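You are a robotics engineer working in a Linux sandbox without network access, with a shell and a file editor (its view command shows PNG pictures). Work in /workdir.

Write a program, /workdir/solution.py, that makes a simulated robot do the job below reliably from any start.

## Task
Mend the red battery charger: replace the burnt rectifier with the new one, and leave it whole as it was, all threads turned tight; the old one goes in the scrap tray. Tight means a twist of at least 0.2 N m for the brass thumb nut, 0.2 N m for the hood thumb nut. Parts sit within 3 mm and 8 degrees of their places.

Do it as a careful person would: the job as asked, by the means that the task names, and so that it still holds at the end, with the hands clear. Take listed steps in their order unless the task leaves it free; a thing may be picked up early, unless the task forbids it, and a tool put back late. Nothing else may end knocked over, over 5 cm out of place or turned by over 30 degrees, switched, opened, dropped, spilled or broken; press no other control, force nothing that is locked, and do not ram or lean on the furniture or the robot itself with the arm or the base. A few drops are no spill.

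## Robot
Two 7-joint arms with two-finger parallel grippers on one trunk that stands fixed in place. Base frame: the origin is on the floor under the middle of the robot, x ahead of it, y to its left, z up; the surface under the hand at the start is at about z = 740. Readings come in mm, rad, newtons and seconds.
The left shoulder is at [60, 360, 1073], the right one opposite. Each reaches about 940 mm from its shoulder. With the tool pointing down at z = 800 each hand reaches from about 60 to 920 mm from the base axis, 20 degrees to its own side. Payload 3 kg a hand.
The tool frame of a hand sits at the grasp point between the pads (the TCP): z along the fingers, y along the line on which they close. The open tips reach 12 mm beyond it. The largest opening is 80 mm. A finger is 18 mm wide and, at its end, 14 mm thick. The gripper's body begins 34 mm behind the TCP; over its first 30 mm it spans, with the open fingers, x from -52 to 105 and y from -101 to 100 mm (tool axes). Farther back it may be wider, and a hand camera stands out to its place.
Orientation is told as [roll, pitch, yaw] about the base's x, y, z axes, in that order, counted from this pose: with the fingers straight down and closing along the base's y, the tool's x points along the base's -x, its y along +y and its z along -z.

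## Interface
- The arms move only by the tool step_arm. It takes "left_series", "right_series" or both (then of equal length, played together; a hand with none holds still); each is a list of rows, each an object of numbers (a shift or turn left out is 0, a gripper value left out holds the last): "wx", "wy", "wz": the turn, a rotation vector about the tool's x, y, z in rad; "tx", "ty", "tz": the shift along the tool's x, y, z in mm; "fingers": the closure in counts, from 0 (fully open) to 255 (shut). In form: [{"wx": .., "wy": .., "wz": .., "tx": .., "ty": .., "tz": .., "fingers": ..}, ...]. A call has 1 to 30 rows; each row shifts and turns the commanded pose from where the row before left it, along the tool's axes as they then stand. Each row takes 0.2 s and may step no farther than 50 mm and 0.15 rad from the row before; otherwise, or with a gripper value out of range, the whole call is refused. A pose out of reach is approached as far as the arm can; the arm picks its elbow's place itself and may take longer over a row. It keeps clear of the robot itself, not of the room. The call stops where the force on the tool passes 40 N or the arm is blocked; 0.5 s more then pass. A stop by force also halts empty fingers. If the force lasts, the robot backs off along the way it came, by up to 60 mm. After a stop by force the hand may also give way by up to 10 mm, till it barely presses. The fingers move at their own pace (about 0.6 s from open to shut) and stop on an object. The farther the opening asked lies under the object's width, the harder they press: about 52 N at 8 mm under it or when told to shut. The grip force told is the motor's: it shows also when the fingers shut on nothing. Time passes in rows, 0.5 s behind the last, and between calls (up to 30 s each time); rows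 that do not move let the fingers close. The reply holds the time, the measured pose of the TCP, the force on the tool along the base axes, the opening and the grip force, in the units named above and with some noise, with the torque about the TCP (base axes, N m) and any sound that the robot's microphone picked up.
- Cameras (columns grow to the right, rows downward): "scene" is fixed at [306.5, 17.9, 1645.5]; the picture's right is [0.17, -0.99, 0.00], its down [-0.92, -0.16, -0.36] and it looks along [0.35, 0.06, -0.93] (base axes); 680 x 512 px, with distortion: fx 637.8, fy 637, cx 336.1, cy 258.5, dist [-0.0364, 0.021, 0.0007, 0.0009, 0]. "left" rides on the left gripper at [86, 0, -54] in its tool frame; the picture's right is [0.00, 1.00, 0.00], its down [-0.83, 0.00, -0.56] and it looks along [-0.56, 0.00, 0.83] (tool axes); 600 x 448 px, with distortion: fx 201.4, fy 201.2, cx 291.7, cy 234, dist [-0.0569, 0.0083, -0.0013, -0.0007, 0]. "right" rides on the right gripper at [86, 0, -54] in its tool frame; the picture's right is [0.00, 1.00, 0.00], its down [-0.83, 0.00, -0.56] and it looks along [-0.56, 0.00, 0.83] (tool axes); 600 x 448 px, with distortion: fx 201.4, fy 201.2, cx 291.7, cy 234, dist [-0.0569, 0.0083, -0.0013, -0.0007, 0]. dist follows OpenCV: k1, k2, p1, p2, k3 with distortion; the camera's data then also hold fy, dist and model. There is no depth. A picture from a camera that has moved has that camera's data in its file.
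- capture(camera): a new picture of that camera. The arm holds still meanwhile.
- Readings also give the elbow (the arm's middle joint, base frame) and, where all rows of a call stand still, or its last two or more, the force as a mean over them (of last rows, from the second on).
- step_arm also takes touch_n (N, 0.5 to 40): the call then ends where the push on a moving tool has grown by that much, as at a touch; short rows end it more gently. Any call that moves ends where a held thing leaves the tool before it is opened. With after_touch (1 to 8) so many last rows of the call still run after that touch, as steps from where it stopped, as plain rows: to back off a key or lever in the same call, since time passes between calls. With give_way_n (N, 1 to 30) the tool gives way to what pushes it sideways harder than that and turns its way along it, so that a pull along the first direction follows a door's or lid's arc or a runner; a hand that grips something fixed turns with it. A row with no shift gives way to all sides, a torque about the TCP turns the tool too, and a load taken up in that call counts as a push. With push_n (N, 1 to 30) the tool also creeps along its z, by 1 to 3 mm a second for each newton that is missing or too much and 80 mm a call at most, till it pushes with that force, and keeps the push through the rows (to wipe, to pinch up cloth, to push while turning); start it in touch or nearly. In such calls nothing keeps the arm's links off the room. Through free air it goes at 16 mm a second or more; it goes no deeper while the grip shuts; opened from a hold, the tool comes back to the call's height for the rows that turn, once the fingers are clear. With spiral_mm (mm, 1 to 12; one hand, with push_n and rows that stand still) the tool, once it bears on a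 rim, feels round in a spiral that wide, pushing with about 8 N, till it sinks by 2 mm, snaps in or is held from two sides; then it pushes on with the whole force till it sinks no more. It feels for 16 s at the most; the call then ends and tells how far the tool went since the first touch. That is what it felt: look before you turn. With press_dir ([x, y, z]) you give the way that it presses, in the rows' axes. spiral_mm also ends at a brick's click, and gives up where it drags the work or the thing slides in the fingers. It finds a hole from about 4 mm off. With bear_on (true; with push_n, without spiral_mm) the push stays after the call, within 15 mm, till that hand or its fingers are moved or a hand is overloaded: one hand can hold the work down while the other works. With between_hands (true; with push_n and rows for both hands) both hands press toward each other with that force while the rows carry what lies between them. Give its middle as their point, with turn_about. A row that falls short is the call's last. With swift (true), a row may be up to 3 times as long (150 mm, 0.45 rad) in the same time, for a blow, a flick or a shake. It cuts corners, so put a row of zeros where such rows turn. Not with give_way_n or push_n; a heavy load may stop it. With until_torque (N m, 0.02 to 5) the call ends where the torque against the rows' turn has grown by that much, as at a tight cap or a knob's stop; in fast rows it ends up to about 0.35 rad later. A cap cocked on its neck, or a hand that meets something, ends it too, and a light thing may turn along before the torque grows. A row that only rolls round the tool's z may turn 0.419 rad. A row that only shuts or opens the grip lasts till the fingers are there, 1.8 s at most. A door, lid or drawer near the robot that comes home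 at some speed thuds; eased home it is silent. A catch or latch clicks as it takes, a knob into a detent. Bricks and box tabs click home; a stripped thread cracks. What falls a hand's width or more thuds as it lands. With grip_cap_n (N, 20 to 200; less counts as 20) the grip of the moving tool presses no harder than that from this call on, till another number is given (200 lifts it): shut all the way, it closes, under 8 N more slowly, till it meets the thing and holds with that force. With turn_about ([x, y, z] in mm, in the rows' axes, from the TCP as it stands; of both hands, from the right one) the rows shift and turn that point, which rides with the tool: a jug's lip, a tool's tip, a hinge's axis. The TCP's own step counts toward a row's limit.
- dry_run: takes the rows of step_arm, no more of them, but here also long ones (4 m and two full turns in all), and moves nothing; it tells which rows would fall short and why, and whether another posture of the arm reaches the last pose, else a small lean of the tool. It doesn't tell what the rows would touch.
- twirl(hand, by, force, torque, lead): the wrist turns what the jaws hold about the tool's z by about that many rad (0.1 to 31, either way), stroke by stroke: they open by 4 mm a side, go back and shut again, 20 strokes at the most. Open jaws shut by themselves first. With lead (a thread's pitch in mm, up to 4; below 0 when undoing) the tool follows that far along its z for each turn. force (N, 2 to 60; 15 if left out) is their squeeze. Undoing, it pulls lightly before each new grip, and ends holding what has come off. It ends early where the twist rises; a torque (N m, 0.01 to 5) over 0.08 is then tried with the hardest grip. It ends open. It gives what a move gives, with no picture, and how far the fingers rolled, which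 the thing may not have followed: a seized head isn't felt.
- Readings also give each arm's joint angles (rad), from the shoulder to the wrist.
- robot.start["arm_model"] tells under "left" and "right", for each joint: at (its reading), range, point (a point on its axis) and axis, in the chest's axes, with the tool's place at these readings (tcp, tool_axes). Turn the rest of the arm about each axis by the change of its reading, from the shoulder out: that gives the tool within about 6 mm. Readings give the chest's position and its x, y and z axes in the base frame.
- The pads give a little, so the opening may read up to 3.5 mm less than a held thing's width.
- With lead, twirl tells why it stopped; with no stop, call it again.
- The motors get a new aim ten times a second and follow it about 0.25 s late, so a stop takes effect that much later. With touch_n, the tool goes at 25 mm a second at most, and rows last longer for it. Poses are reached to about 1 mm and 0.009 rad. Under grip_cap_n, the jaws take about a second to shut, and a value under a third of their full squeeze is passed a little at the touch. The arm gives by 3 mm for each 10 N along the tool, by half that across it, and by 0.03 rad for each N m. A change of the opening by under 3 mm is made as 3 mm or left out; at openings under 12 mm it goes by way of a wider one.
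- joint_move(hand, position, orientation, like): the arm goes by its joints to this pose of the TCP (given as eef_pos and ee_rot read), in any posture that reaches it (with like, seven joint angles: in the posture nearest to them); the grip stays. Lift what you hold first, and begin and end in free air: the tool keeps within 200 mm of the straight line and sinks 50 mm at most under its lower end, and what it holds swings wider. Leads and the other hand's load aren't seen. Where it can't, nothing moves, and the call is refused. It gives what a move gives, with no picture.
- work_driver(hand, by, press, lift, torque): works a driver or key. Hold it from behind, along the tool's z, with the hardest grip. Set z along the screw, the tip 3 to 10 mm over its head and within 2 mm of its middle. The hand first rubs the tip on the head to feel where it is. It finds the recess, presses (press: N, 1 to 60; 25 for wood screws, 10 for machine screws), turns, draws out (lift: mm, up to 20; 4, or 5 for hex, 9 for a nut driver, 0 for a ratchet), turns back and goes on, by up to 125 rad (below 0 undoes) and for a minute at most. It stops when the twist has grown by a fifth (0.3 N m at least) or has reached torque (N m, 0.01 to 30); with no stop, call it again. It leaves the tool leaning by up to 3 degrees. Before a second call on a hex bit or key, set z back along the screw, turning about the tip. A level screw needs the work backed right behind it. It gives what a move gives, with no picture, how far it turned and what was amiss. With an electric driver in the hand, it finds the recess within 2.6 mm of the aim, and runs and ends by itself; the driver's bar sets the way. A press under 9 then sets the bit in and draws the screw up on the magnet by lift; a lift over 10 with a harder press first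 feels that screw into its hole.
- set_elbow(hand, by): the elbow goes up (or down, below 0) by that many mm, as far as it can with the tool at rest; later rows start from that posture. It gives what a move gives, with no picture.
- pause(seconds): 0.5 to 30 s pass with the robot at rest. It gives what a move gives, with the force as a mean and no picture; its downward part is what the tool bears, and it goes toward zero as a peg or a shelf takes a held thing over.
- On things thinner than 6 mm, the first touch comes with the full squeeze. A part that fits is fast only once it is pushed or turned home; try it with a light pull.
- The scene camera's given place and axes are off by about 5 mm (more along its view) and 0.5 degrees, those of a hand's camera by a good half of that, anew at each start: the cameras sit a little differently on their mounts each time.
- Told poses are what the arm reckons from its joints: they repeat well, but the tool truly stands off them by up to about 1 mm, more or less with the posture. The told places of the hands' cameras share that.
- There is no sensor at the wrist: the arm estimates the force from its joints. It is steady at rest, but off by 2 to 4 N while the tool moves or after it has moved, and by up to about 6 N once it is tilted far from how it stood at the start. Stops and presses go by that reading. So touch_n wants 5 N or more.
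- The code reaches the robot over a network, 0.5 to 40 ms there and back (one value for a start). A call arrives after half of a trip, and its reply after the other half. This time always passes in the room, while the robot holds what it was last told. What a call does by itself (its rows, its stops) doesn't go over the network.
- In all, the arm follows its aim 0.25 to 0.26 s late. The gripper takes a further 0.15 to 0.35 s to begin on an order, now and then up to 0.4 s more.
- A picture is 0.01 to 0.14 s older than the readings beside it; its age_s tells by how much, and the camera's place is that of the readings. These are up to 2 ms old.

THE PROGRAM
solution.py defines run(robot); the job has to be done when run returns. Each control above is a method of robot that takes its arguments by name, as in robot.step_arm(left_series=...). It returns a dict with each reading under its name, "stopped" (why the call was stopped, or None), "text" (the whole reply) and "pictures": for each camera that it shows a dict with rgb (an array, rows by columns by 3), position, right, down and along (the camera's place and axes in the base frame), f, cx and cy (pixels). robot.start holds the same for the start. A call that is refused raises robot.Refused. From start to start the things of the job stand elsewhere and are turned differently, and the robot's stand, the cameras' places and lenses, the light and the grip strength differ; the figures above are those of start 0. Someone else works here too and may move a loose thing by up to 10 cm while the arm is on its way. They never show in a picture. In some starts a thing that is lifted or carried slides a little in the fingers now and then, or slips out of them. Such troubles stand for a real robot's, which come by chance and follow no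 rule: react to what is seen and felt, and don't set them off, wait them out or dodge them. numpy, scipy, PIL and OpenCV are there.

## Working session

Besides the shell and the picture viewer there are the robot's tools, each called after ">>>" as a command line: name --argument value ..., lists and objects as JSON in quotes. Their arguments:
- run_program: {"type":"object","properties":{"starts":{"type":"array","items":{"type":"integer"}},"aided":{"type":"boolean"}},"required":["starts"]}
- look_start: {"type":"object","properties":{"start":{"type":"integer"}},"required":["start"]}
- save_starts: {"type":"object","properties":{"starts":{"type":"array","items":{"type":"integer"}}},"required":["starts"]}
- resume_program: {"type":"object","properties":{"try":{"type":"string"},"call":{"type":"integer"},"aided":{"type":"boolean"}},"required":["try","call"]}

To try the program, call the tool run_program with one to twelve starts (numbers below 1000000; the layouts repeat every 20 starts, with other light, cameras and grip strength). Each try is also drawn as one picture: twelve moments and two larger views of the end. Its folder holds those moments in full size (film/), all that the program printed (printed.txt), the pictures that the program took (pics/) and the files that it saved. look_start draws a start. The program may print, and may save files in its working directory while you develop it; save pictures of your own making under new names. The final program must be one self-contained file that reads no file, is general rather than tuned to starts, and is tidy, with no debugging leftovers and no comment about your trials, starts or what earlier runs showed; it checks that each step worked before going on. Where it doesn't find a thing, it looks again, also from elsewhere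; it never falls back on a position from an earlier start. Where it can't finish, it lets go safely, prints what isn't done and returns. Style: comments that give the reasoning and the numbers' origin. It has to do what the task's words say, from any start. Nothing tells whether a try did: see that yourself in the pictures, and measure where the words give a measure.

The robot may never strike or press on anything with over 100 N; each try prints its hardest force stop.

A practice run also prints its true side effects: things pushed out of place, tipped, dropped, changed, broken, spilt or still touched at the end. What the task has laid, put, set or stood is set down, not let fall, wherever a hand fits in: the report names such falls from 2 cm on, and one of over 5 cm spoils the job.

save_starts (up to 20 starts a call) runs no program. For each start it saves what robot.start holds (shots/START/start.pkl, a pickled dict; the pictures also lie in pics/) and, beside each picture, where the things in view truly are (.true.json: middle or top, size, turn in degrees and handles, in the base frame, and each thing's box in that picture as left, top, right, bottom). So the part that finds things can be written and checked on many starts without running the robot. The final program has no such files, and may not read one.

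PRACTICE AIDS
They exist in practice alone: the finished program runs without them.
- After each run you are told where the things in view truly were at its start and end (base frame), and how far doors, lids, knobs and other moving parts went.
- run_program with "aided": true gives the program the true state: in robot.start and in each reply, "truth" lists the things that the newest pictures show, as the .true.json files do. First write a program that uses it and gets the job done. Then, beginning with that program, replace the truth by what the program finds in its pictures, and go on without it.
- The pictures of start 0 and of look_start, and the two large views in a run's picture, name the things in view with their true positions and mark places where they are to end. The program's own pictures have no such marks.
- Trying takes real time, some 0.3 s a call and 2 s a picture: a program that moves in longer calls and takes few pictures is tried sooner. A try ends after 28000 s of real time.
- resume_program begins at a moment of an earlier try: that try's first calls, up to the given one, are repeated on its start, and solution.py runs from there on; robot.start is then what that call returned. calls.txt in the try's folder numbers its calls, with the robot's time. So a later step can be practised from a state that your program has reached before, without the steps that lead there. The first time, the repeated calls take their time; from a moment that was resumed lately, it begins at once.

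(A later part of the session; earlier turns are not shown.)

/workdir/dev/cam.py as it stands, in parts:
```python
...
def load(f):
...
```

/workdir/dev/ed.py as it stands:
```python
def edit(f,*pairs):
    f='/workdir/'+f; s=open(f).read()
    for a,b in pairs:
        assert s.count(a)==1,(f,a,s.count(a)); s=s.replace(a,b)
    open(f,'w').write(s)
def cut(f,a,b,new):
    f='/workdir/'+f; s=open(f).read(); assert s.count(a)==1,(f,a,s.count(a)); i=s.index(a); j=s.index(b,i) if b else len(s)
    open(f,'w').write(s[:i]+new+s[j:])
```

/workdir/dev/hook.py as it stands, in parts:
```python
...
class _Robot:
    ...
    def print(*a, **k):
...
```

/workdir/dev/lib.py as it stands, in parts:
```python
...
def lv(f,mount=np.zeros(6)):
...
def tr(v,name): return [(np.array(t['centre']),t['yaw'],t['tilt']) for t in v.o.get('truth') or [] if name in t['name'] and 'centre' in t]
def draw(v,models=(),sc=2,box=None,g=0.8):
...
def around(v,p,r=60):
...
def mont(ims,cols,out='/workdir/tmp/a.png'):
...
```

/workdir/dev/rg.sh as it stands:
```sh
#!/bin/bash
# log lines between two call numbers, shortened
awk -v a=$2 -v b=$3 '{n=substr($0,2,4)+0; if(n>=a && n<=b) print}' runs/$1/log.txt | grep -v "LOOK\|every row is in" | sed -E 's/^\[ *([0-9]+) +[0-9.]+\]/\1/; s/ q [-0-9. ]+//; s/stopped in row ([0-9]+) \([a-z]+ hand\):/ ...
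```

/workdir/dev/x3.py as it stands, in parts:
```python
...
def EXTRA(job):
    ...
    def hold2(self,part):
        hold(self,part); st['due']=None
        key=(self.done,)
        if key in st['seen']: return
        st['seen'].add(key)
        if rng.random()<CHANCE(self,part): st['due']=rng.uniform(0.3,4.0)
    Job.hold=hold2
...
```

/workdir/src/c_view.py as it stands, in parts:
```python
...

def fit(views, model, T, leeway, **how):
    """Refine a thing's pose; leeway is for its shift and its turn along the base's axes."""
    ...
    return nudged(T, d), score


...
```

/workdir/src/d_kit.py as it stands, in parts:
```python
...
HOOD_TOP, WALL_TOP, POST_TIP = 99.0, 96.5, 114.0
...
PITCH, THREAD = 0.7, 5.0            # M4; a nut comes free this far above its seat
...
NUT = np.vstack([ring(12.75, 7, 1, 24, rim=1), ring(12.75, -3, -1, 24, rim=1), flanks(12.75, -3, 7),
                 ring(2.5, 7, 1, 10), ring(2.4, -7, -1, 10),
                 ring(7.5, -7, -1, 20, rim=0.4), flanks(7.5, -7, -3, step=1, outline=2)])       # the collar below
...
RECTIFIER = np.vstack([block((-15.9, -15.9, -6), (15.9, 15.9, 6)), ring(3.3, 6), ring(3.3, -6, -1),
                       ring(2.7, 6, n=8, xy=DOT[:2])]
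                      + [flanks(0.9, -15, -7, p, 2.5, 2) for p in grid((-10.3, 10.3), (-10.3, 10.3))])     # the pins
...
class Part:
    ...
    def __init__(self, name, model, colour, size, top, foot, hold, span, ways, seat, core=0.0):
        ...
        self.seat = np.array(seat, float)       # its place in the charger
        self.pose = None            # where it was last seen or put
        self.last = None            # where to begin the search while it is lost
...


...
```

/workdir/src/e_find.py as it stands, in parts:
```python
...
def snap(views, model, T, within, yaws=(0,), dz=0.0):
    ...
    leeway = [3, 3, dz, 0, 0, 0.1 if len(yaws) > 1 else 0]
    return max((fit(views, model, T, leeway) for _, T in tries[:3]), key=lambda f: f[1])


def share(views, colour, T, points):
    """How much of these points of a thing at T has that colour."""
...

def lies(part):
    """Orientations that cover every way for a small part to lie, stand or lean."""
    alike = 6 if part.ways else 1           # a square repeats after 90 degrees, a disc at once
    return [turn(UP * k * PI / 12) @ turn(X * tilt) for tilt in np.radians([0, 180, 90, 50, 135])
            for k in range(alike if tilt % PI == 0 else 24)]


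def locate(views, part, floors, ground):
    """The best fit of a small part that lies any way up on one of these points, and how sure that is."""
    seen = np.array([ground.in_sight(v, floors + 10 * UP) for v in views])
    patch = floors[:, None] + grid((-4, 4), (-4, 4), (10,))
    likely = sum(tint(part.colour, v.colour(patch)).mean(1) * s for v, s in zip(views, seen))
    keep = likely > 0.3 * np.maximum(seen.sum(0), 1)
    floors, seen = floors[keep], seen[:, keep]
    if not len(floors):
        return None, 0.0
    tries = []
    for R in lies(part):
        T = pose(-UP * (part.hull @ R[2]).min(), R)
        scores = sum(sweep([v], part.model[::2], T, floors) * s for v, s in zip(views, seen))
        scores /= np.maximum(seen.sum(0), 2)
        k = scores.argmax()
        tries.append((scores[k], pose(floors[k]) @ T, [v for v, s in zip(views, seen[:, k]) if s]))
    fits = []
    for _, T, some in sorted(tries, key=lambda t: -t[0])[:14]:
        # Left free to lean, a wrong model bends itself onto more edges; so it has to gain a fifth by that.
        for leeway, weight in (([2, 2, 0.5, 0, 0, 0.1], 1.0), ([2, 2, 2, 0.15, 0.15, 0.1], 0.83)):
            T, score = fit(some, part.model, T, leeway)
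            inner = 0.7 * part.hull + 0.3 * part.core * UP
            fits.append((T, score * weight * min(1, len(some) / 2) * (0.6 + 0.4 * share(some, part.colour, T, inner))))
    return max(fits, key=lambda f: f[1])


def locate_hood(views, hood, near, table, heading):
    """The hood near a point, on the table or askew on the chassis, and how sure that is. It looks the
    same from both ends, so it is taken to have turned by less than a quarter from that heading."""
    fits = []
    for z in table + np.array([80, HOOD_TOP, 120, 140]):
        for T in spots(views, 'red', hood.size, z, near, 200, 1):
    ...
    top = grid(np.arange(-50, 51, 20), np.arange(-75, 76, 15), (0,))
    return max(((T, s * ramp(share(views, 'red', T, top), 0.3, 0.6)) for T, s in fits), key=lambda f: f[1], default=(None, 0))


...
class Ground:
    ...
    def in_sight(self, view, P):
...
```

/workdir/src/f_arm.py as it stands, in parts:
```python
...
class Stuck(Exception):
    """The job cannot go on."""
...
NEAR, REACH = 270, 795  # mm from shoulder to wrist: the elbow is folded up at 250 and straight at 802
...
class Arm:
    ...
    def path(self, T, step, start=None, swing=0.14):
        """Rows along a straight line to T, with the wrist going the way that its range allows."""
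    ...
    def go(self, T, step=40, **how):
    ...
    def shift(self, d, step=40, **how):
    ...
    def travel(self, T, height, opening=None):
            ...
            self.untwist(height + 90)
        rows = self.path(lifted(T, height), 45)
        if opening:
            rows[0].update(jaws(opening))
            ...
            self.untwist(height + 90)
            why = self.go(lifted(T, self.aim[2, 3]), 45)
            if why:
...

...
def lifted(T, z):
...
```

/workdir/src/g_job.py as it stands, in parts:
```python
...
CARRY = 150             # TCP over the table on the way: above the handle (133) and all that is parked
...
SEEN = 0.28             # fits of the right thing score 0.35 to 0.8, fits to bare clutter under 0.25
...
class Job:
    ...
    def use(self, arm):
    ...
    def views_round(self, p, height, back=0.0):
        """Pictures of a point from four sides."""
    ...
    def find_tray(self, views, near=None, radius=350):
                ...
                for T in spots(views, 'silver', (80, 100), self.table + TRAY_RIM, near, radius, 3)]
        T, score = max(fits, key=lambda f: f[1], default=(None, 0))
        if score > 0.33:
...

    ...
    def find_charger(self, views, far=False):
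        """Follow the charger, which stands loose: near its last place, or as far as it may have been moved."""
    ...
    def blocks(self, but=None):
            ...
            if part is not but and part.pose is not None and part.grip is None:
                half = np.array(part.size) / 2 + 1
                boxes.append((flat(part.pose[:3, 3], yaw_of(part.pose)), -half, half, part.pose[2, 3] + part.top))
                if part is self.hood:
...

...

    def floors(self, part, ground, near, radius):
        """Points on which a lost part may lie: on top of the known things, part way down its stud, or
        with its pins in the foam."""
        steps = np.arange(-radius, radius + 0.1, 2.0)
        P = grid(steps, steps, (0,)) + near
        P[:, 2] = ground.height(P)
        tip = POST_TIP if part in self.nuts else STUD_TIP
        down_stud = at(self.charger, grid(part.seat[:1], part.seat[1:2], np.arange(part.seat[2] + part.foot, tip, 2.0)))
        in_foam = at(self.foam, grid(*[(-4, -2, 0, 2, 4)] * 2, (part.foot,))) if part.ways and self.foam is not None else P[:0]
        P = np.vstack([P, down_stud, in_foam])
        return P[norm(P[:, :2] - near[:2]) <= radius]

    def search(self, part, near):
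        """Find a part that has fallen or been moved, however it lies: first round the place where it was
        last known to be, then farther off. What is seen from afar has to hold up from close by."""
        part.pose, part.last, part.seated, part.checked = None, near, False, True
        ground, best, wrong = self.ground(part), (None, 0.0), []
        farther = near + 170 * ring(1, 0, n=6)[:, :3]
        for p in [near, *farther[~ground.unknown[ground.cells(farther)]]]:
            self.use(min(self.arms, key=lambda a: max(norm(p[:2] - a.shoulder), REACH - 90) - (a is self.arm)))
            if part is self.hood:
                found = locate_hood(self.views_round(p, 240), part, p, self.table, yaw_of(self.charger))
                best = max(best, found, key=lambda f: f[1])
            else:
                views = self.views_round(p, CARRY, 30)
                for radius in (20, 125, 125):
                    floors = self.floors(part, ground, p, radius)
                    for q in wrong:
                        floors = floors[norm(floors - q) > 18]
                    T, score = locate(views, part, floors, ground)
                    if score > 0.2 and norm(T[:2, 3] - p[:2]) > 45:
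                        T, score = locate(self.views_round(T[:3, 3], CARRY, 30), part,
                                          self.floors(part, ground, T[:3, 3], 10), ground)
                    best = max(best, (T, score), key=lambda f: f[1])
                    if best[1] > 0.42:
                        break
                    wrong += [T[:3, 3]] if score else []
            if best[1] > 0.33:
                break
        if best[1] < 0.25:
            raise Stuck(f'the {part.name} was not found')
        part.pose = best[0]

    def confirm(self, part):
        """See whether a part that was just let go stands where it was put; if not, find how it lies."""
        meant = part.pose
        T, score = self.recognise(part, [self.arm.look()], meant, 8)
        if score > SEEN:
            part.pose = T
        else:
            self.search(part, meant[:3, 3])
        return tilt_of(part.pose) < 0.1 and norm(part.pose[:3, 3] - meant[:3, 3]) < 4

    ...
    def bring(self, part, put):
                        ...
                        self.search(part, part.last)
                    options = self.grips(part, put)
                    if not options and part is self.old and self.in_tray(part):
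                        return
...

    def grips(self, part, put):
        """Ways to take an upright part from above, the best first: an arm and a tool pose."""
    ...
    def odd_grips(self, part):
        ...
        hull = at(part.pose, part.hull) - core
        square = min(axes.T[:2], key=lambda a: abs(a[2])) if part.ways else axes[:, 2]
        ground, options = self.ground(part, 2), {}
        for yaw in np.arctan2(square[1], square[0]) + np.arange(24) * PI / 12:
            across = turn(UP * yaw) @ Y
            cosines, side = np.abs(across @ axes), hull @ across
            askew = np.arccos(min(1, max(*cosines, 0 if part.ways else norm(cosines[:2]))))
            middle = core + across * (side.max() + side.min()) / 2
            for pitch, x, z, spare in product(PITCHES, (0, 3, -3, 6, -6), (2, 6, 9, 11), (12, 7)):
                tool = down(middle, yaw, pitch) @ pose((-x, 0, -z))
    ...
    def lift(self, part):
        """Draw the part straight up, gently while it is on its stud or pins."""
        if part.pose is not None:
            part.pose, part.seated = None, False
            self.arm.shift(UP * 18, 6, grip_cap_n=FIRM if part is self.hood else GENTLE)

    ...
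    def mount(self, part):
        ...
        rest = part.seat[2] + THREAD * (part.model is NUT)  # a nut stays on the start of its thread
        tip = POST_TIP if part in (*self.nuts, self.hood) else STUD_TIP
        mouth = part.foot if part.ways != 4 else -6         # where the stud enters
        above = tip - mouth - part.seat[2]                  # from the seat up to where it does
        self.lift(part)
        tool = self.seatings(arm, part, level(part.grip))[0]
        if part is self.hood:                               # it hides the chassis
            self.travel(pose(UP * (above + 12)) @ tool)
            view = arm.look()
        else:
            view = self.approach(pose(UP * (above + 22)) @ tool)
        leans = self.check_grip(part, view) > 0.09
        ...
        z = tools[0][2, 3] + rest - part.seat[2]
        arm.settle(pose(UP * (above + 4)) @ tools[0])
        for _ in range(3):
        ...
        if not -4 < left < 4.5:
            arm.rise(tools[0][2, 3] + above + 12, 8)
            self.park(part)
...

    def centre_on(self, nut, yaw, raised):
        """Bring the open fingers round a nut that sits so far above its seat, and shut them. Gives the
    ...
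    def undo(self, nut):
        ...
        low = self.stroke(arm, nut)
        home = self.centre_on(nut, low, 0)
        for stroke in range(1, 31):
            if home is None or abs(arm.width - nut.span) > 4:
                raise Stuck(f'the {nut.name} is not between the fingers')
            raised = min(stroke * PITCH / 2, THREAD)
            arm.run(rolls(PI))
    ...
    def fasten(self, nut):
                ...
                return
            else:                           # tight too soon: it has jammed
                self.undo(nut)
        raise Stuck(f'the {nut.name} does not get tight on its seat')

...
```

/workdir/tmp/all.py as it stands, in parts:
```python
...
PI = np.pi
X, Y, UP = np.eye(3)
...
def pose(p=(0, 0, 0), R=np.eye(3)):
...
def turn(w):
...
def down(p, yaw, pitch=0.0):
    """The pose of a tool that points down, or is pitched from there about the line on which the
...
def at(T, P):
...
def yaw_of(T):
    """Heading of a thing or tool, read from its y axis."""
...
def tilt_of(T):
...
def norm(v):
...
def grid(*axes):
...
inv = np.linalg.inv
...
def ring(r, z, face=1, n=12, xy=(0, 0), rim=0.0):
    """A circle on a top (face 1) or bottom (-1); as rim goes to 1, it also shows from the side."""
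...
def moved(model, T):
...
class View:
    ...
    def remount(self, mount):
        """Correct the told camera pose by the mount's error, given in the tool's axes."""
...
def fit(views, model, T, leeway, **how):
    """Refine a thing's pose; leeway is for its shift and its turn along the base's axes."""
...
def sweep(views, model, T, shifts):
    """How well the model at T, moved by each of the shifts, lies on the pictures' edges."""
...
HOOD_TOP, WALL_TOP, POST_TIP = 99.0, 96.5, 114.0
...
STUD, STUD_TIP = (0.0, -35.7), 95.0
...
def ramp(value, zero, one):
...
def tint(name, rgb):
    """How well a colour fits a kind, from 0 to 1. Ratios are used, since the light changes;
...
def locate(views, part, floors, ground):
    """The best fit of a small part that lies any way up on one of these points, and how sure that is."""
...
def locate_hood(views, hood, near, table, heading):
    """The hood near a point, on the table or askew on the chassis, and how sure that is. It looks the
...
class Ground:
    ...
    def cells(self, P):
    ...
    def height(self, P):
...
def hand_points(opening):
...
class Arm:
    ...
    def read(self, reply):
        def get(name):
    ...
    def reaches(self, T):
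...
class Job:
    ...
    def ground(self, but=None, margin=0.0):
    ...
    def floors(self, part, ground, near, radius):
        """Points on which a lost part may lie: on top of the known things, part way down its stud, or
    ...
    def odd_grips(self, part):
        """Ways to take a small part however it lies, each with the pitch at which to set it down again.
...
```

View /workdir/tmp/a.png

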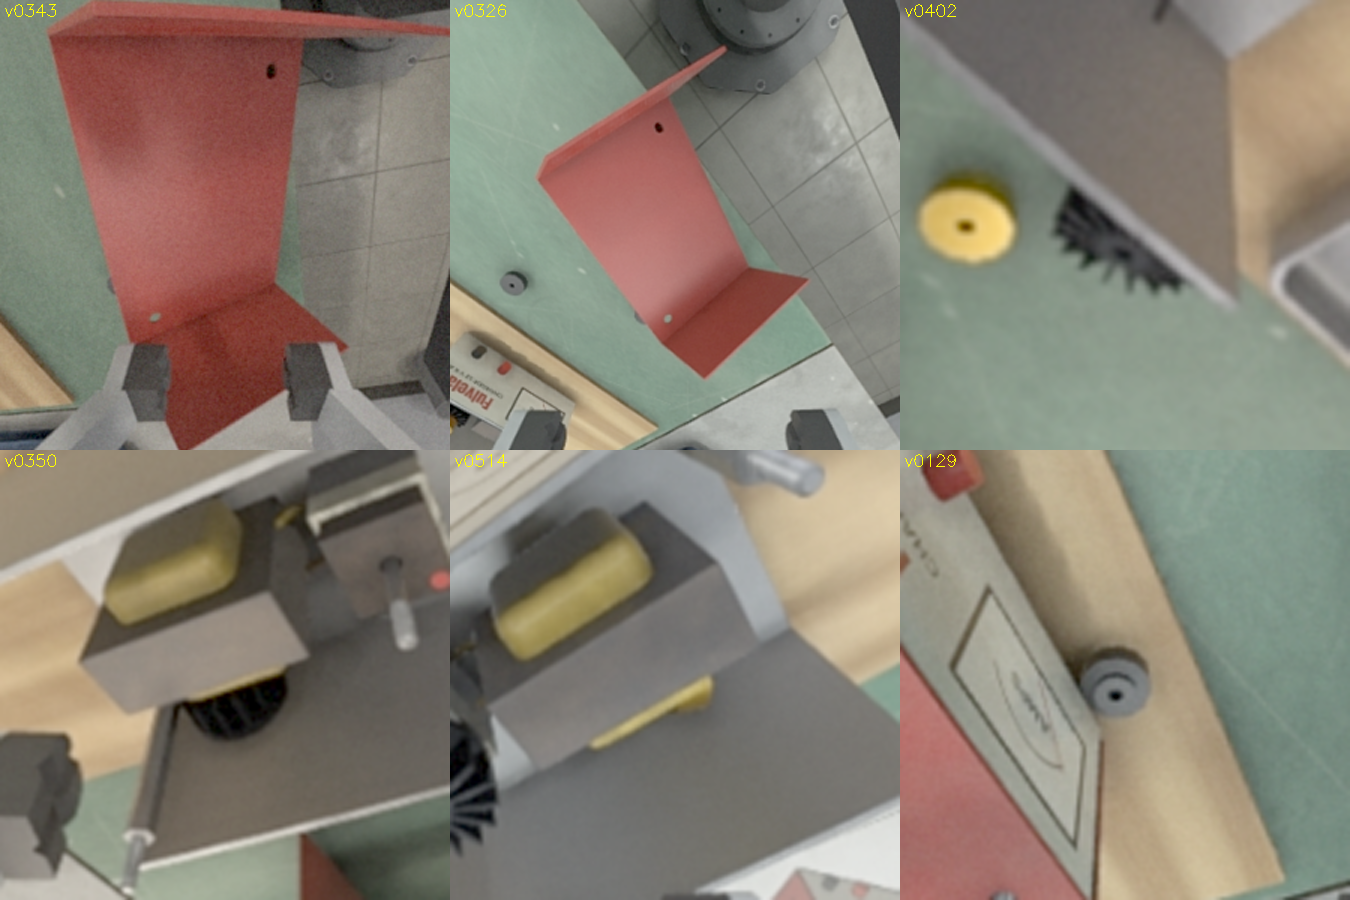

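```bash
cd /workdir && cat >> dev/lib.py <<'E'
class _FakeRobot:
    Refused=KeyError
    start={'arm_model': {s: {'point': [[60, y, 0]]} for s, y in (('left', 360), ('right', -360))}}
    for s in ('left','right'): start.update({s+'_ee_rot':[0,0,0],s+'_eef_pos':[0,0,0],s+'_width':80,s+'_wrist_torque':[0,0,0],s+'_joint angles':[0]*7})
def job_at(f):
    st=pickle.load(open(f,'rb')); st=st.get('state',st); job=Job(_FakeRobot())
    for k,v in st.items():
        if k[0]!='_': setattr(job,k,v)
    for a,d,l in zip(job.arms,st['_arms'],st['_loads']): vars(a).update(d); a.load=None if l is None else job.parts[l]
    for p,d in zip(job.parts,st['_parts']): vars(p).update(d)
    job.arm,job.worker=[None if i is None else job.arms[i] for i in st['_arm']]
    return job
def views_at(run,call,n=4,after=True):
    fs=sorted(glob.glob('/workdir/runs/%s/v*.pkl'%run))
    fs=[f for f in fs if int(f[-8:-4])>=call][:n] if after else [f for f in fs if int(f[-8:-4])<=call][-n:]
    vs=[lv(f) for f in fs]
    for v in vs: v.remount(v.o['mount'])
    return vs,job_at(fs[-1])
def fp(T): return 'None' if T is None else '%s y%.0f t%.0f'%(T[:3,3].round(1),np.degrees(yaw_of(T)),np.degrees(tilt_of(T)))
E
cat > tmp/t5.py <<'E'
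exec(open('dev/lib.py').read())
vs,job=views_at('025_start62',999,after=False)
nut=job.nuts[0]; g=job.ground(nut)
nut.pose,s=locate(vs,nut,job.floors(nut,g,np.array([597,187,756.]),10),g); print(fp(nut.pose),s,fp(job.charger))
o=job.odd_grips(nut); print(len(o))
for c,t,op,e in sorted(o,key=lambda o:o[0])[:6]: print(round(c,1),fp(t),op,np.degrees(e),[a.reaches(t) for a in job.arms])
g=job.ground(nut,2)
for pitch in (40,46,52):
  for x,z in product((0,3,6),(6,9,11)):
    t=down(at(nut.pose,UP*2.5),PI,np.radians(pitch))@pose((-x,0,-z)); P=at(t,hand_points(33)); d=P[:,2]-g.height(P); k=d.argmin(); print(pitch,x,z,d[k].round(1),hand_points(33)[k].round(),at(inv(job.charger),P[k]).round())
E
python tmp/t5.py | awk 'NR<10 || NR%3==0'; dev/rg.sh 025_start62 129 133 | tail -8
```

```text
[597.6 186.4 755.6] y179 t180 0.5179764324441165 [673.1 119.6 740.2] y0 t0
0
40 0 6 -84.9 [ 9. 16. 12.] [-65.  50.  14.]
40 0 9 -7.4 [ 59. -23. -44.] [-64.  90.  92.]
40 0 11 -5.9 [ 59. -23. -44.] [-65.  90.  93.]
40 3 6 -11.7 [ 59. -23. -44.] [-64.  90.  87.]
40 3 9 -7.5 [ 85.  -3. -44.] [-46.  70. 106.]
40 3 11 -6.0 [ 85.  -3. -44.] [-48.  70. 108.]
40 6 6 -11.8 [ 85.  -3. -44.] [-47.  70. 102.]
46 0 6 -83.8 [ 9. 16. 12.] [-65.  50.  15.]
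46 3 6 -8.9 [-9. 16. 12.] [-79.  50.   0.]
46 6 6 -11.0 [-9. 16. 12.] [-82.  50.  -2.]
52 0 6 -82.7 [ 9. 16. 12.] [-65.  50.  16.]
52 3 6 -9.2 [-9. 16. 12.] [-78.  50.  -0.]
52 6 6 -11.6 [-9. 16. 12.] [-80.  50.  -3.]
129 truth hood thumb nut [597.0, 187.0, 756.0] 1.0 180
129 > rescue hood nut 0
129 PRINT stopped: the hood nut lies where the fingers cannot get at it
129 PRINT not done: lay that nut aside; undo a hood nut; lay that nut aside; lift off the hood; look inside; undo the brass nut; lay the brass nut asi
130 . l 1 [585.5, 158.4, 890.1] y1.164 F [0.2, 0.4, -0.7] w 79.9
131 . l 5 [584.9, 159.0, 999.9] y1.164 F [0.1, 0.6, -2.2] w 79.9
132 . l 9 [417.2, 509.8, 1079.6] y0.004 F [2.2, 0.3, -1.2] w 79.9
132 PRINT steps done 2 real 230 s
```

```bash
cd /workdir && cat > tmp/t5.py <<'E'
exec(open('dev/lib.py').read())
vs,job=views_at('025_start62',999,after=False)
nut=job.nuts[0]; g=job.ground(nut)
nut.pose,s=locate(vs,nut,job.floors(nut,g,np.array([597,187,756.]),10),g)
g=job.ground(nut,2)
for pitch in (46,52):
  for x,z in product((-3,-6),(9,11)):
    t=down(at(nut.pose,UP*2.5),PI,np.radians(pitch))@pose((-x,0,-z)); P=at(t,hand_points(33)); d=P[:,2]-g.height(P); k=d.argmin(); print(pitch,x,z,d[k].round(1),hand_points(33)[k].round(),at(inv(job.charger),P[k]).round())
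E
python tmp/t5.py
```

```text
46 -3 9 -79.5 [ 9. 16. 12.] [-65.  50.  19.]
46 -3 11 -1.1 [-9. 16. 12.] [-79.  50.   8.]
46 -6 9 -77.4 [ 9. 16. 12.] [-63.  50.  22.]
46 -6 11 -76.0 [ 9. 16. 12.] [-64.  50.  23.]
52 -3 9 -2.7 [-9. 16. 12.] [-77.  50.   6.]
52 -3 11 -1.4 [-9. 16. 12.] [-78.  50.   8.]
52 -6 9 -76.1 [ 9. 16. 12.] [-64.  50.  23.]
52 -6 11 -74.9 [ 9. 16. 12.] [-65.  50.  24.]
```

```bash
cd /workdir && python - <<'E'
exec(open('/workdir/dev/ed.py').read())
edit('src/e_find.py',("np.radians([0, 180, 90, 50, 135])","np.radians([0, 180, 90, 20, 50, 135, 160])"))
cut('src/g_job.py','    def floors(','    def search(','''    def floors(self, part, ground, near, radius):
        """Points on which a lost part may rest: on the known things, at the foot of a step against which
        it leans, part way down its stud, or with its pins in the foam."""
        steps = np.arange(-radius, radius + 0.1, 2.0)
        P = grid(steps, steps, (0,)) + near
        P[:, 2] = ground.height(P)
        feet = np.c_[P[:, :2], ground.height(P[:, None] + ring(0.4 * part.span, 0)[:, :3]).min(1)]
        tip = POST_TIP if part in self.nuts else STUD_TIP
        floors = [P, feet[np.abs(P[:, 2] - feet[:, 2] - 15) < 12],
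                  at(self.charger, grid(part.seat[:1], part.seat[1:2], np.arange(part.seat[2] + part.foot, tip, 2.0)))]
        if part.ways and self.foam is not None:
            floors.append(at(self.foam, grid((-4, -2, 0, 2, 4), (-4, -2, 0, 2, 4), (part.foot,))))
        P = np.vstack(floors)
        return P[norm(P[:, :2] - near[:2]) <= radius]

''')
E
cat > tmp/t6.py <<'E'
exec(open('dev/lib.py').read())
import re,time
from multiprocessing import Pool
def cases():
    for f in sorted(glob.glob('runs/025_*/log.txt'))+sorted(glob.glob('runs/024_*/log.txt')):
        L=open(f).read().split('\n'); last=None; name=None
        for i,l in enumerate(L):
            if '> search' in l: name=l.split('search ')[1].split(' [')[0]
            if '< locate (' in l and name!='hood':
                n=int(l[1:5])
                if n!=last: yield f.split('/')[1],n,name
                last=n
def one(c):
    run,n,name=c
    vs,job=views_at(run,n,after=False)
    tn={'hood nut':'hood thumb','brass nut':'brass'}.get(name,name)
    ts=[t for v in vs for t in tr(v,tn)]
    cen=np.mean([v.tool[:3,3] for v in vs],0)
    ts=[t for t in ts if norm(t[0][:2]-cen[:2])<60]
    if not ts: return None
    part=[p for p in job.parts if p.name==name and p.pose is None][0]
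    t=min(ts,key=lambda t:norm(t[0][:2]-cen[:2])); g=job.ground(part); t0=time.time()
    T,s=locate(vs,part,job.floors(part,g,t[0]+[5,-4,0],20),g)
    if T is None: return '%s %d %s NONE %s'%(run,n,name,t)
    c=at(T,UP*(-4.5 if part.ways else 0))
    bad=norm(c-t[0])>2.5 or abs(np.degrees(tilt_of(T))-t[2])>8 or s<.36
    return ('BAD' if bad else 'ok','%s %d %s truth %s t%d got %s t%.0f s %.2f %.0fs'%(run[2:],n,name,t[0],t[2],c.round(),np.degrees(tilt_of(T)),s,time.time()-t0))
with Pool(6) as p: R=[r for r in p.map(one,list(cases())) if r]
print(len(R))
for r in R:
    if r[0]!='ok': print(r if isinstance(r,str) else r[1])
E
nproc; OMP_NUM_THREADS=1 python tmp/t6.py
```

```text
2
76
5_start46 541 brass nut truth [ 395. -141.  752.] t90 got [ 392. -141.  749.] t20 s 0.23 4s
5_start46 664 brass nut truth [ 440. -110.  752.] t90 got [ 442. -109.  749.] t20 s 0.22 4s
5_start54 650 hood nut truth [397. -15. 752.] t90 got [396. -13. 749.] t20 s 0.21 2s
5_start58 262 heat sink truth [628. 163. 777.] t90 got [621. 173. 769.] t135 s 0.19 3s
5_start59 528 brass nut truth [664. 114. 768.] t90 got [666. 117. 767.] t50 s 0.19 2s
5_start60 310 heat sink truth [671.  85. 810.] t0 got [671.  86. 811.] t0 s 0.32 5s
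5_start60 534 new rectifier truth [678.  -8. 763.] t59 got [678.  -8. 763.] t61 s 0.30 3s
5_start60 637 new rectifier truth [ 470. -233.  754.] t59 got [ 470. -233.  754.] t60 s 0.29 4s
5_start60 648 new rectifier truth [ 470. -233.  754.] t59 got [ 470. -233.  754.] t60 s 0.32 5s
5_start60 938 brass nut truth [625.  98. 763.] t180 got [625.  98. 762.] t180 s 0.29 2s
5_start61 302 heat sink truth [623.  84. 810.] t0 got [623.  84. 812.] t0 s 0.31 4s
4_start53 301 new rectifier truth [ 502. -279.  756.] t90 got [ 502. -280.  756.] t90 s 0.33 5s
```

```bash
cd /workdir && dev/rg.sh 025_start46 541 541;  dev/rg.sh 025_start46 664 664; dev/rg.sh 025_start54 650 650; cat > tmp/t7.py <<'E'
exec(open('dev/lib.py').read())
ims=[]
for run,n,name,k in (('025_start46',541,'brass',3),('025_start54',650,'hood thumb',1)):
    vs,job=views_at(run,n,after=False); part=job.parts[k]
    t=[t for t in tr(vs[-1],name) if t[2]==90][0]
    best=max((fit(vs,part.model,pose(t[0],turn(UP*np.radians(t[1]+d))@turn(X*PI/2)),[2,2,.5,0,0,.1]) for d in (0,90,180,270)),key=lambda f:f[1]); print(fp(best[0]),best[1],t)
    ims+=[draw(v,[moved(part.model,best[0])],6,around(v,t[0],24)) for v in vs]
mont(ims,4)
E
python tmp/t7.py
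```

```text
541 < locate ([ 390.3 -141.1 752.3] y90.6 t90.0, 0.30) views 4 1 s
541 truth brass thumb nut [395.0, -141.0, 752.0] 180.0 90
541 < locate ([ 390.5 -129.6 752. ] y13.5 t50.0, 0.09) views 4 1 s
541 truth brass thumb nut [395.0, -141.0, 752.0] 180.0 90
541 < locate ([ 395.2 -152.5 753.1] y-166.3 t127.3, 0.08) views 4 1 s
541 truth brass thumb nut [395.0, -141.0, 752.0] 180.0 90
664 < locate ([ 439.6 -109.9 752.2] y90.3 t90.0, 0.32) views 4 1 s
664 truth brass thumb nut [440.0, -110.0, 752.0] 0.0 90
664 < locate ([441.8 -99.7 751.6] y-8.6 t93.9, 0.09) views 4 1 s
664 truth brass thumb nut [440.0, -110.0, 752.0] 0.0 90
664 < locate ([ 441.4 -122.5 752.8] y-16.2 t90.0, 0.08) views 4 1 s
664 truth brass thumb nut [440.0, -110.0, 752.0] 0.0 90
650 < locate ([396.7 -14.5 751.5] y-134.9 t90.0, 0.40) views 4 1 s
650 truth hood thumb nut [397.0, -15.0, 752.0] 135.0 90
650 < locate (None, 0.00) views 4 0 s
650 truth hood thumb nut [580.0, 141.0, 846.0] 8.0 0
650 truth hood thumb nut [397.0, -15.0, 752.0] 135.0 90
650 < locate (None, 0.00) views 4 0 s
650 truth hood thumb nut [580.0, 141.0, 846.0] 8.0 0
650 truth hood thumb nut [397.0, -15.0, 752.0] 135.0 90
650 < rescue hood nut = True 
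650 > rescue hood nut 0
[ 394.4 -140.9  751.7] y-89 t90 0.38834878588944644 (array([ 395., -141.,  752.]), 90.0, 90)
[396.7 -14.5 751.3] y-135 t90 0.43494844004601346 (array([397., -15., 752.]), 45.0, 90)
```

View /workdir/tmp/a.png

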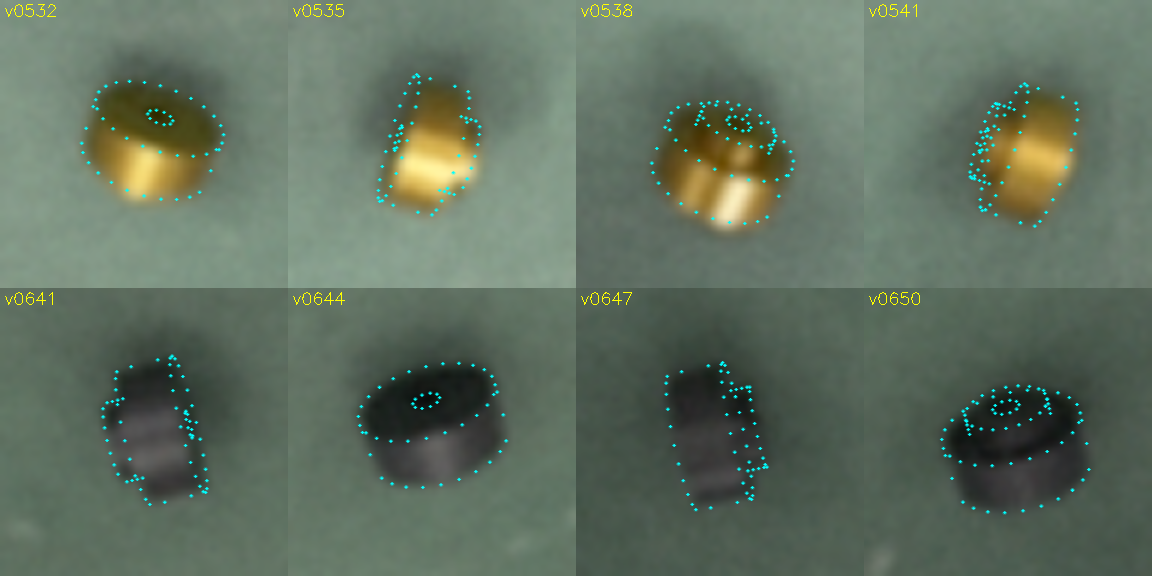

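```bash
cd /workdir && python - <<'E'
exec(open('/workdir/dev/ed.py').read())
cut('src/e_find.py','def lies(','def locate_hood','''def locate(views, part, floors, ground):
    """The best fit of a small part that lies any way up on one of these points, and how sure that is."""
    seen = np.array([ground.in_sight(v, floors + 10 * UP) for v in views])
    patch = floors[:, None] + grid((-4, 4), (-4, 4), (10,))
    likely = sum(tint(part.colour, v.colour(patch)).mean(1) * s for v, s in zip(views, seen))
    keep = likely > 0.3 * np.maximum(seen.sum(0), 1)
    floors, seen = floors[keep], seen[:, keep]
    if not len(floors):
        return None, 0.0

    def likeliest(R):
        T = pose(-UP * (part.hull @ R[2]).min(), R)
        scores = sum(sweep([v], part.model[::2], T, floors) * s for v, s in zip(views, seen))
        scores /= np.maximum(seen.sum(0), 2)
        k = scores.argmax()
        return scores[k], pose(floors[k]) @ T, [v for v, s in zip(views, seen[:, k]) if s]

    fits = []
    for tilt, count in ((0, 2), (180, 2), (90, 8), (20, 2), (55, 3), (130, 2), (160, 2)):
        yaws = 24 if tilt % 180 else 6 if part.ways else 1      # a square repeats after 90 degrees, a disc at once
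        tries = [likeliest(turn(UP * k * PI / 12) @ turn(X * np.radians(tilt))) for k in range(yaws)]
        for _, T, some in sorted(tries, key=lambda t: -t[0])[:count]:
            # Left free to lean, a wrong model bends itself onto more edges; so it has to gain a tenth by that.
            leans = tilt % 90 > 0
            T, score = fit(some, part.model, T, [2, 2, 1.5, 0.15 * leans, 0.15 * leans, 0.1])
            colour = share(some, part.colour, T, 0.7 * part.hull + 0.3 * part.core * UP)
            fits.append((T, score * (1 - 0.1 * leans) * min(1, len(some) / 2) * (0.6 + 0.4 * colour)))
    return max(fits, key=lambda f: f[1])


''')
E
sed -i 's/Pool(6)/Pool(2)/' tmp/t6.py; OMP_NUM_THREADS=1 python tmp/t6.py
```

```text
76
5_start46 514 brass nut truth [477.  -4. 747.] t180 got [476.  -4. 743.] t0 s 0.59 1s
5_start46 634 brass nut truth [ 435. -111.  747.] t180 got [ 434. -111.  743.] t0 s 0.57 1s
5_start46 664 brass nut truth [ 440. -110.  752.] t90 got [ 440. -110.  752.] t90 s 0.32 1s
5_start54 99 hood nut truth [496.  98. 747.] t180 got [496.  98. 743.] t0 s 0.47 1s
5_start58 262 heat sink truth [628. 163. 777.] t90 got [626. 164. 775.] t90 s 0.24 1s
5_start59 528 brass nut truth [664. 114. 768.] t90 got [663. 115. 770.] t90 s 0.24 1s
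5_start60 310 heat sink truth [671.  85. 810.] t0 got [671.  86. 811.] t0 s 0.32 1s
5_start60 534 new rectifier truth [678.  -8. 763.] t59 got [678.  -8. 763.] t61 s 0.32 1s
5_start60 637 new rectifier truth [ 470. -233.  754.] t59 got [ 470. -233.  754.] t60 s 0.31 1s
5_start60 648 new rectifier truth [ 470. -233.  754.] t59 got [ 470. -233.  754.] t60 s 0.34 2s
5_start60 938 brass nut truth [625.  98. 763.] t180 got [625.  98. 762.] t180 s 0.29 1s
5_start61 302 heat sink truth [623.  84. 810.] t0 got [623.  84. 812.] t0 s 0.32 1s
5_start61 676 hood nut truth [567. 200. 851.] t0 got [566. 200. 851.] t48 s 0.18 1s
5_start61 731 hood nut truth [567. 200. 851.] t0 got [567. 199. 851.] t3 s 0.31 1s
5_start61 742 hood nut truth [567. 200. 851.] t0 got [565. 198. 853.] t90 s 0.18 1s
4_start53 301 new rectifier truth [ 502. -279.  756.] t90 got [ 502. -280.  756.] t90 s 0.33 1s
```

```bash
cd /workdir && python - <<'E'
exec(open('/workdir/dev/ed.py').read())
cut('src/e_find.py','        for _, T, some in sorted(tries, key=lambda t: -t[0])[:count]:','def locate_hood','''        for _, guess, some in sorted(tries, key=lambda t: -t[0])[:count]:
            leans = tilt % 90 > 0
            T, score = fit(some, part.model, guess, [2, 2, 1.0, 0.15 * leans, 0.15 * leans, 0.1])
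            # A wrong model finds more edges if it may lean, or sink into what it lies on.
            score *= 0.9 if leans else ramp(abs(T[2, 3] - guess[2, 3]), 4.5, 2)
            colour = share(some, part.colour, T, 0.7 * part.hull + 0.3 * part.core * UP)
            fits.append((T, score * min(1, len(some) / 2) * (0.6 + 0.4 * colour)))
    return max(fits, key=lambda f: f[1])


''')
E
OMP_NUM_THREADS=1 python tmp/t6.py
```

```text
76
5_start46 664 brass nut truth [ 440. -110.  752.] t90 got [ 440. -110.  752.] t90 s 0.33 1s
5_start58 262 heat sink truth [628. 163. 777.] t90 got [626. 164. 776.] t90 s 0.23 1s
5_start59 528 brass nut truth [664. 114. 768.] t90 got [663. 115. 769.] t90 s 0.25 1s
5_start60 310 heat sink truth [671.  85. 810.] t0 got [671.  86. 811.] t0 s 0.32 1s
5_start60 534 new rectifier truth [678.  -8. 763.] t59 got [678.  -8. 763.] t61 s 0.32 1s
5_start60 637 new rectifier truth [ 470. -233.  754.] t59 got [ 470. -233.  754.] t60 s 0.31 1s
5_start60 648 new rectifier truth [ 470. -233.  754.] t59 got [ 470. -233.  754.] t60 s 0.34 2s
5_start60 938 brass nut truth [625.  98. 763.] t180 got [625.  98. 762.] t180 s 0.29 1s
5_start61 302 heat sink truth [623.  84. 810.] t0 got [623.  84. 812.] t0 s 0.32 1s
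5_start61 676 hood nut truth [567. 200. 851.] t0 got [566. 200. 851.] t48 s 0.18 1s
5_start61 731 hood nut truth [567. 200. 851.] t0 got [571. 206. 847.] t0 s 0.24 1s
5_start61 742 hood nut truth [567. 200. 851.] t0 got [565. 198. 853.] t90 s 0.18 1s
4_start53 301 new rectifier truth [ 502. -279.  756.] t90 got [ 502. -280.  756.] t90 s 0.33 1s
```

```bash
cd /workdir && python - <<'E'
exec(open('/workdir/dev/ed.py').read())
edit('src/f_arm.py',
("""        rows = self.path(lifted(T, height), 45)
""","""        step = 24 if self.load else 45      # what falls out of a fast hand tumbles and rolls far
        rows = self.path(lifted(T, height), step)
"""),
("why = self.go(lifted(T, self.aim[2, 3]), 45)","why = self.go(lifted(T, self.aim[2, 3]), step)"))
edit('src/d_kit.py',
("""        self.pose = None            # where""","""        self.tip = POST_TIP if seat[2] >= HOOD_TOP else STUD_TIP        # of the stud that it sits on
        self.free = self.tip - (-6 if model is RECTIFIER else foot) - seat[2]   # so far over its seat it is clear
        self.pose = None            # where"""))
edit('src/g_job.py',
("""        tip = POST_TIP if part in self.nuts else STUD_TIP
""",""),("part.seat[2] + part.foot, tip, 2.0","part.seat[2] + part.foot, part.tip, 2.0"),
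("""        tip = POST_TIP if part in (*self.nuts, self.hood) else STUD_TIP
        mouth = part.foot if part.ways != 4 else -6         # where the stud enters
        above = tip - mouth - part.seat[2]                  # from the seat up to where it does
""",""),
("pose(UP * (above + 12)) @ tool)","pose(UP * (part.free + 12)) @ tool)"),("pose(UP * (above + 22))","pose(UP * (part.free + 22))"),
("pose(UP * (above + 4))","pose(UP * (part.free + 4))"),("tools[0][2, 3] + above + 12","tools[0][2, 3] + part.free + 12"),
('''"""Draw the part straight up, gently while it is on its stud or pins."""''','''"""Draw the part straight up, slowly as long as it may be on its stud."""'''),
("self.arm.shift(UP * 18, 6, grip_cap_n","self.arm.shift(UP * (min(part.free, 50) + 6), 6, grip_cap_n"),
("""                    options = self.grips(part, put)
""","""                    if part.model is NUT and self.on_thread(part):      # a pull would lift the charger
                        if put == self.mount:
                            return
                        self.undo(part)
                        continue
                    options = self.grips(part, put)
"""),
("""        home = self.centre_on(nut, low, 0)
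        for stroke in range(1, 31):
""","""        raised = np.clip(nut.pose[2, 3] - self.table - nut.seat[2], 0, THREAD)
        home = self.centre_on(nut, low, raised)
        for _ in range(30):
"""),
("raised = min(stroke * PITCH / 2, THREAD)","raised = min(raised + PITCH / 2, THREAD)"),
("""    def centre_on(self""","""    def on_thread(self, nut):
        off = at(inv(self.charger), nut.pose[:3, 3]) - nut.seat
        return tilt_of(nut.pose) < 0.13 and norm(off[:2]) < 2.5 and -3 < off[2] < THREAD + 2

    def centre_on(self"""),
("""            else:                           # tight too soon: it has jammed
""","""            else:                           # tight too soon: it has jammed
                nut.pose = self.charger @ pose(nut.seat + UP * raised)
"""),
("""        square = min(axes.T[:2], key=lambda a: abs(a[2])) if part.ways else axes[:, 2]
        ground, options = self.ground(part, 2), {}
""","""        square = min(axes.T[:2], key=lambda a: abs(a[2])) if part.ways else axes[:, 2]
        if abs(square[2]) > 0.99:           # a round part on its face: what counts is the wall beside it
            square = self.charger[:3, 0]
        ground, options = self.ground(part, 1.5), {}
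"""),
("half = np.array(part.size) / 2 + 1\n","half = np.array(part.size) / 2 + (part is not self.hood)\n"),
("(0, 3, -3, 6, -6), (2, 6, 9, 11)","(0, 3, -3, 5, -5, -6.5), (2, 6, 9, 11)"),
)
cut('src/g_job.py','        ground, best, wrong = self.ground(part), (None, 0.0), []','    def confirm(','''        ground, best, wrong = self.ground(part), (None, 0.0), []
        farther = near + 170 * ring(1, 0, n=6)[:, :3]
        for p in [near, *farther[~ground.unknown[ground.cells(farther)]]]:
            if self.arm.load is None:
                self.use(min(self.arms, key=lambda a: max(norm(p[:2] - a.shoulder), REACH - 90) - (a is self.arm)))
            views = self.views_round(p, 240) if part is self.hood else self.views_round(p, CARRY, 30)
            if norm(p[:2] - self.charger[:2, 3]) < 120 and self.find_charger(views):    # the fall may have moved it
                ground = self.ground(part)
            if part is self.hood:
                best = max(best, locate_hood(views, part, p, self.table, yaw_of(self.charger)), key=lambda f: f[1])
            for radius in () if part is self.hood else (20, 125, 125):
                floors = self.floors(part, ground, p, radius)
                for q in wrong:
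                    floors = floors[norm(floors - q) > 18]
                T, score = locate(views, part, floors, ground)
                if score > 0.2 and norm(T[:2, 3] - p[:2]) > 45:
                    T, score = locate(self.views_round(T[:3, 3], CARRY, 30), part,
                                      self.floors(part, ground, T[:3, 3], 10), ground)
                best = max(best, (T, score), key=lambda f: f[1])
                if best[1] > SEEN + 0.1:
                    break
                wrong += [T[:3, 3]] if score else []
            if best[1] > SEEN:
                break
        if best[1] < (SEEN + 0.1 if part is self.hood else SEEN - 0.05):
            raise Stuck(f'the {part.name} was not found')
        part.pose = best[0]

''')
E
sed -i 's/^g=job.ground(nut,2)/import time; t0=time.time(); o=job.odd_grips(nut); print(len(o),time.time()-t0); [print(round(c,1),fp(t),op,np.degrees(e),[a.reaches(t) for a in job.arms]) for c,t,op,e in sorted(o,key=lambda o:o[0])[:6]]; sys.exit()/' tmp/t5.py; python tmp/t5.py; grep -h "locate_hood" runs/02[45]*/log.txt | sed 's/.*locate_hood//' | cut -c1-70
```

```text
1 0.8989920616149902
7.4 [593.  186.3 764.9] y-180 t128 37.495077736712275 -28.0 [np.True_, np.True_]
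 ([518.5 126.5 825. ] y13.9 t3.1, 0.66) views 4 3 s
 ([384.8  37.4 820.7] y-0.5 t0.0, 0.71) views 4 3 s
 ([488.7  85.5 827.1] y-3.9 t5.9, 0.60) views 4 3 s
 ([481.4  92.4 826.7] y-4.3 t5.0, 0.59) views 4 2 s
 ([509.3 104.6 851. ] y-3.5 t9.7, 0.17) views 4 3 s
 ([598.9 116.3 888.2] y-53.6 t16.9, 0.04) views 4 3 s
 ([531.5 132.2 869.6] y-9.2 t25.8, 0.16) views 4 3 s
 ([510.8 131.2 861. ] y-7.8 t28.1, 0.57) views 4 3 s
 ([422.6 170.9 820.5] y0.9 t0.0, 0.67) views 4 3 s
 ([622.4  19.4 839.3] y0.7 t0.0, 0.68) views 4 3 s
 ([671.2 120.6 839.1] y0.0 t0.0, 0.70) views 4 3 s
 ([361.5  97.6 821.2] y-7.7 t0.0, 0.74) views 4 3 s
 ([389.3 150.  804.7] y-11.2 t0.0, 0.31) views 4 3 s
 ([905.7  52.6 840.2] y8.0 t26.2, 0.07) views 4 2 s
 ([390.7 157.2 799.2] y-11.2 t4.6, 0.35) views 4 2 s
 ([388.5 147.  804.3] y-11.3 t0.0, 0.33) views 4 3 s
 ([389.6 152.9 803.7] y-11.3 t0.0, 0.35) views 4 2 s
```

```bash
cd /workdir && python - <<'E'
exec(open('/workdir/dev/ed.py').read())
cut('src/g_job.py','    def search(','    def confirm(','''    def search(self, part, near):
        """Find a part that has fallen or been moved, however it lies: first round the place where it was
        last known to be, then farther off."""
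        part.pose, part.last, part.seated, part.checked = None, near, False, True
        ground, best = self.ground(part), (None, 0.0)
        enough = 0.42 if part is self.hood else SEEN        # the hood's long edges fit many things
        farther = near + 170 * ring(1, 0, n=6)[:, :3]
        for p in [near, *farther[~ground.unknown[ground.cells(farther)]]]:
            if self.arm.load is None:
                self.use(min(self.arms, key=lambda a: max(norm(p[:2] - a.shoulder), REACH - 90) - (a is self.arm)))
            views = self.views_round(p, 240) if part is self.hood else self.views_round(p, CARRY, 30)
            if norm(p[:2] - self.charger[:2, 3]) < 120:
                self.find_charger(views)                    # the fall may have shifted it
            if part is self.hood:
                best = surest([best, locate_hood(views, part, p, self.table, yaw_of(self.charger))])
            else:
                best = surest([best, self.pick_out(part, views, p)])
            if best[1] > enough:
                break
        if best[1] < enough - 0.05:
            raise Stuck(f'the {part.name} was not found')
        part.pose = best[0]

    def pick_out(self, part, views, p):
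        """The likeliest pose of a small part in views of point p, and how sure that is. What is seen
        from afar has to hold up from close by."""
        ground, fits = self.ground(part), []
        for radius in (20, 125, 125):
            floors = self.floors(part, ground, p, radius)
            for T, _ in fits[1:]:
                floors = floors[norm(floors - T[:3, 3]) > 25]
            T, score = locate(views, part, floors, ground)
            if score > 0.2 and norm(T[:2, 3] - p[:2]) > 45:
                close = self.views_round(T[:3, 3], CARRY, 30)
                T, score = surest([(T, 0.0), locate(close, part, self.floors(part, ground, T[:3, 3], 10), ground)])
            fits.append((T, score))
            if score > SEEN + 0.1 or T is None and radius > 20:
                break
        return surest(fits)

''')
edit('src/c_view.py',('''def fit(views''','''def surest(fits):
    """The best of these pairs of a pose and a score."""
    return max(fits, key=lambda f: f[1], default=(None, 0.0))


def fit(views'''))
edit('src/e_find.py',
("return max((fit(views, model, T, leeway) for _, T in tries[:3]), key=lambda f: f[1])","return surest(fit(views, model, T, leeway) for _, T in tries[:3])"),
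("    return max(fits, key=lambda f: f[1])","    return surest(fits)"),
("return max(((T, s * ramp(share(views, 'red', T, top), 0.3, 0.6)) for T, s in fits), key=lambda f: f[1], default=(None, 0))","return surest((T, s * ramp(share(views, 'red', T, top), 0.3, 0.6)) for T, s in fits)"))
s=open('/workdir/src/g_job.py').read()
s=s.replace("max(fits, key=lambda f: f[1], default=(None, 0))","surest(fits)")
open('/workdir/src/g_job.py','w').write(s)
E
sed -i 's/rng.uniform(0.3,4.0)/min(0.3+rng.exponential(2.7),9)/' dev/x3.py
python build.py --dev --extra dev/x3.py; python -m pyflakes solution.py | head -5
```

```text
python3.13: No module named pyflakes
```

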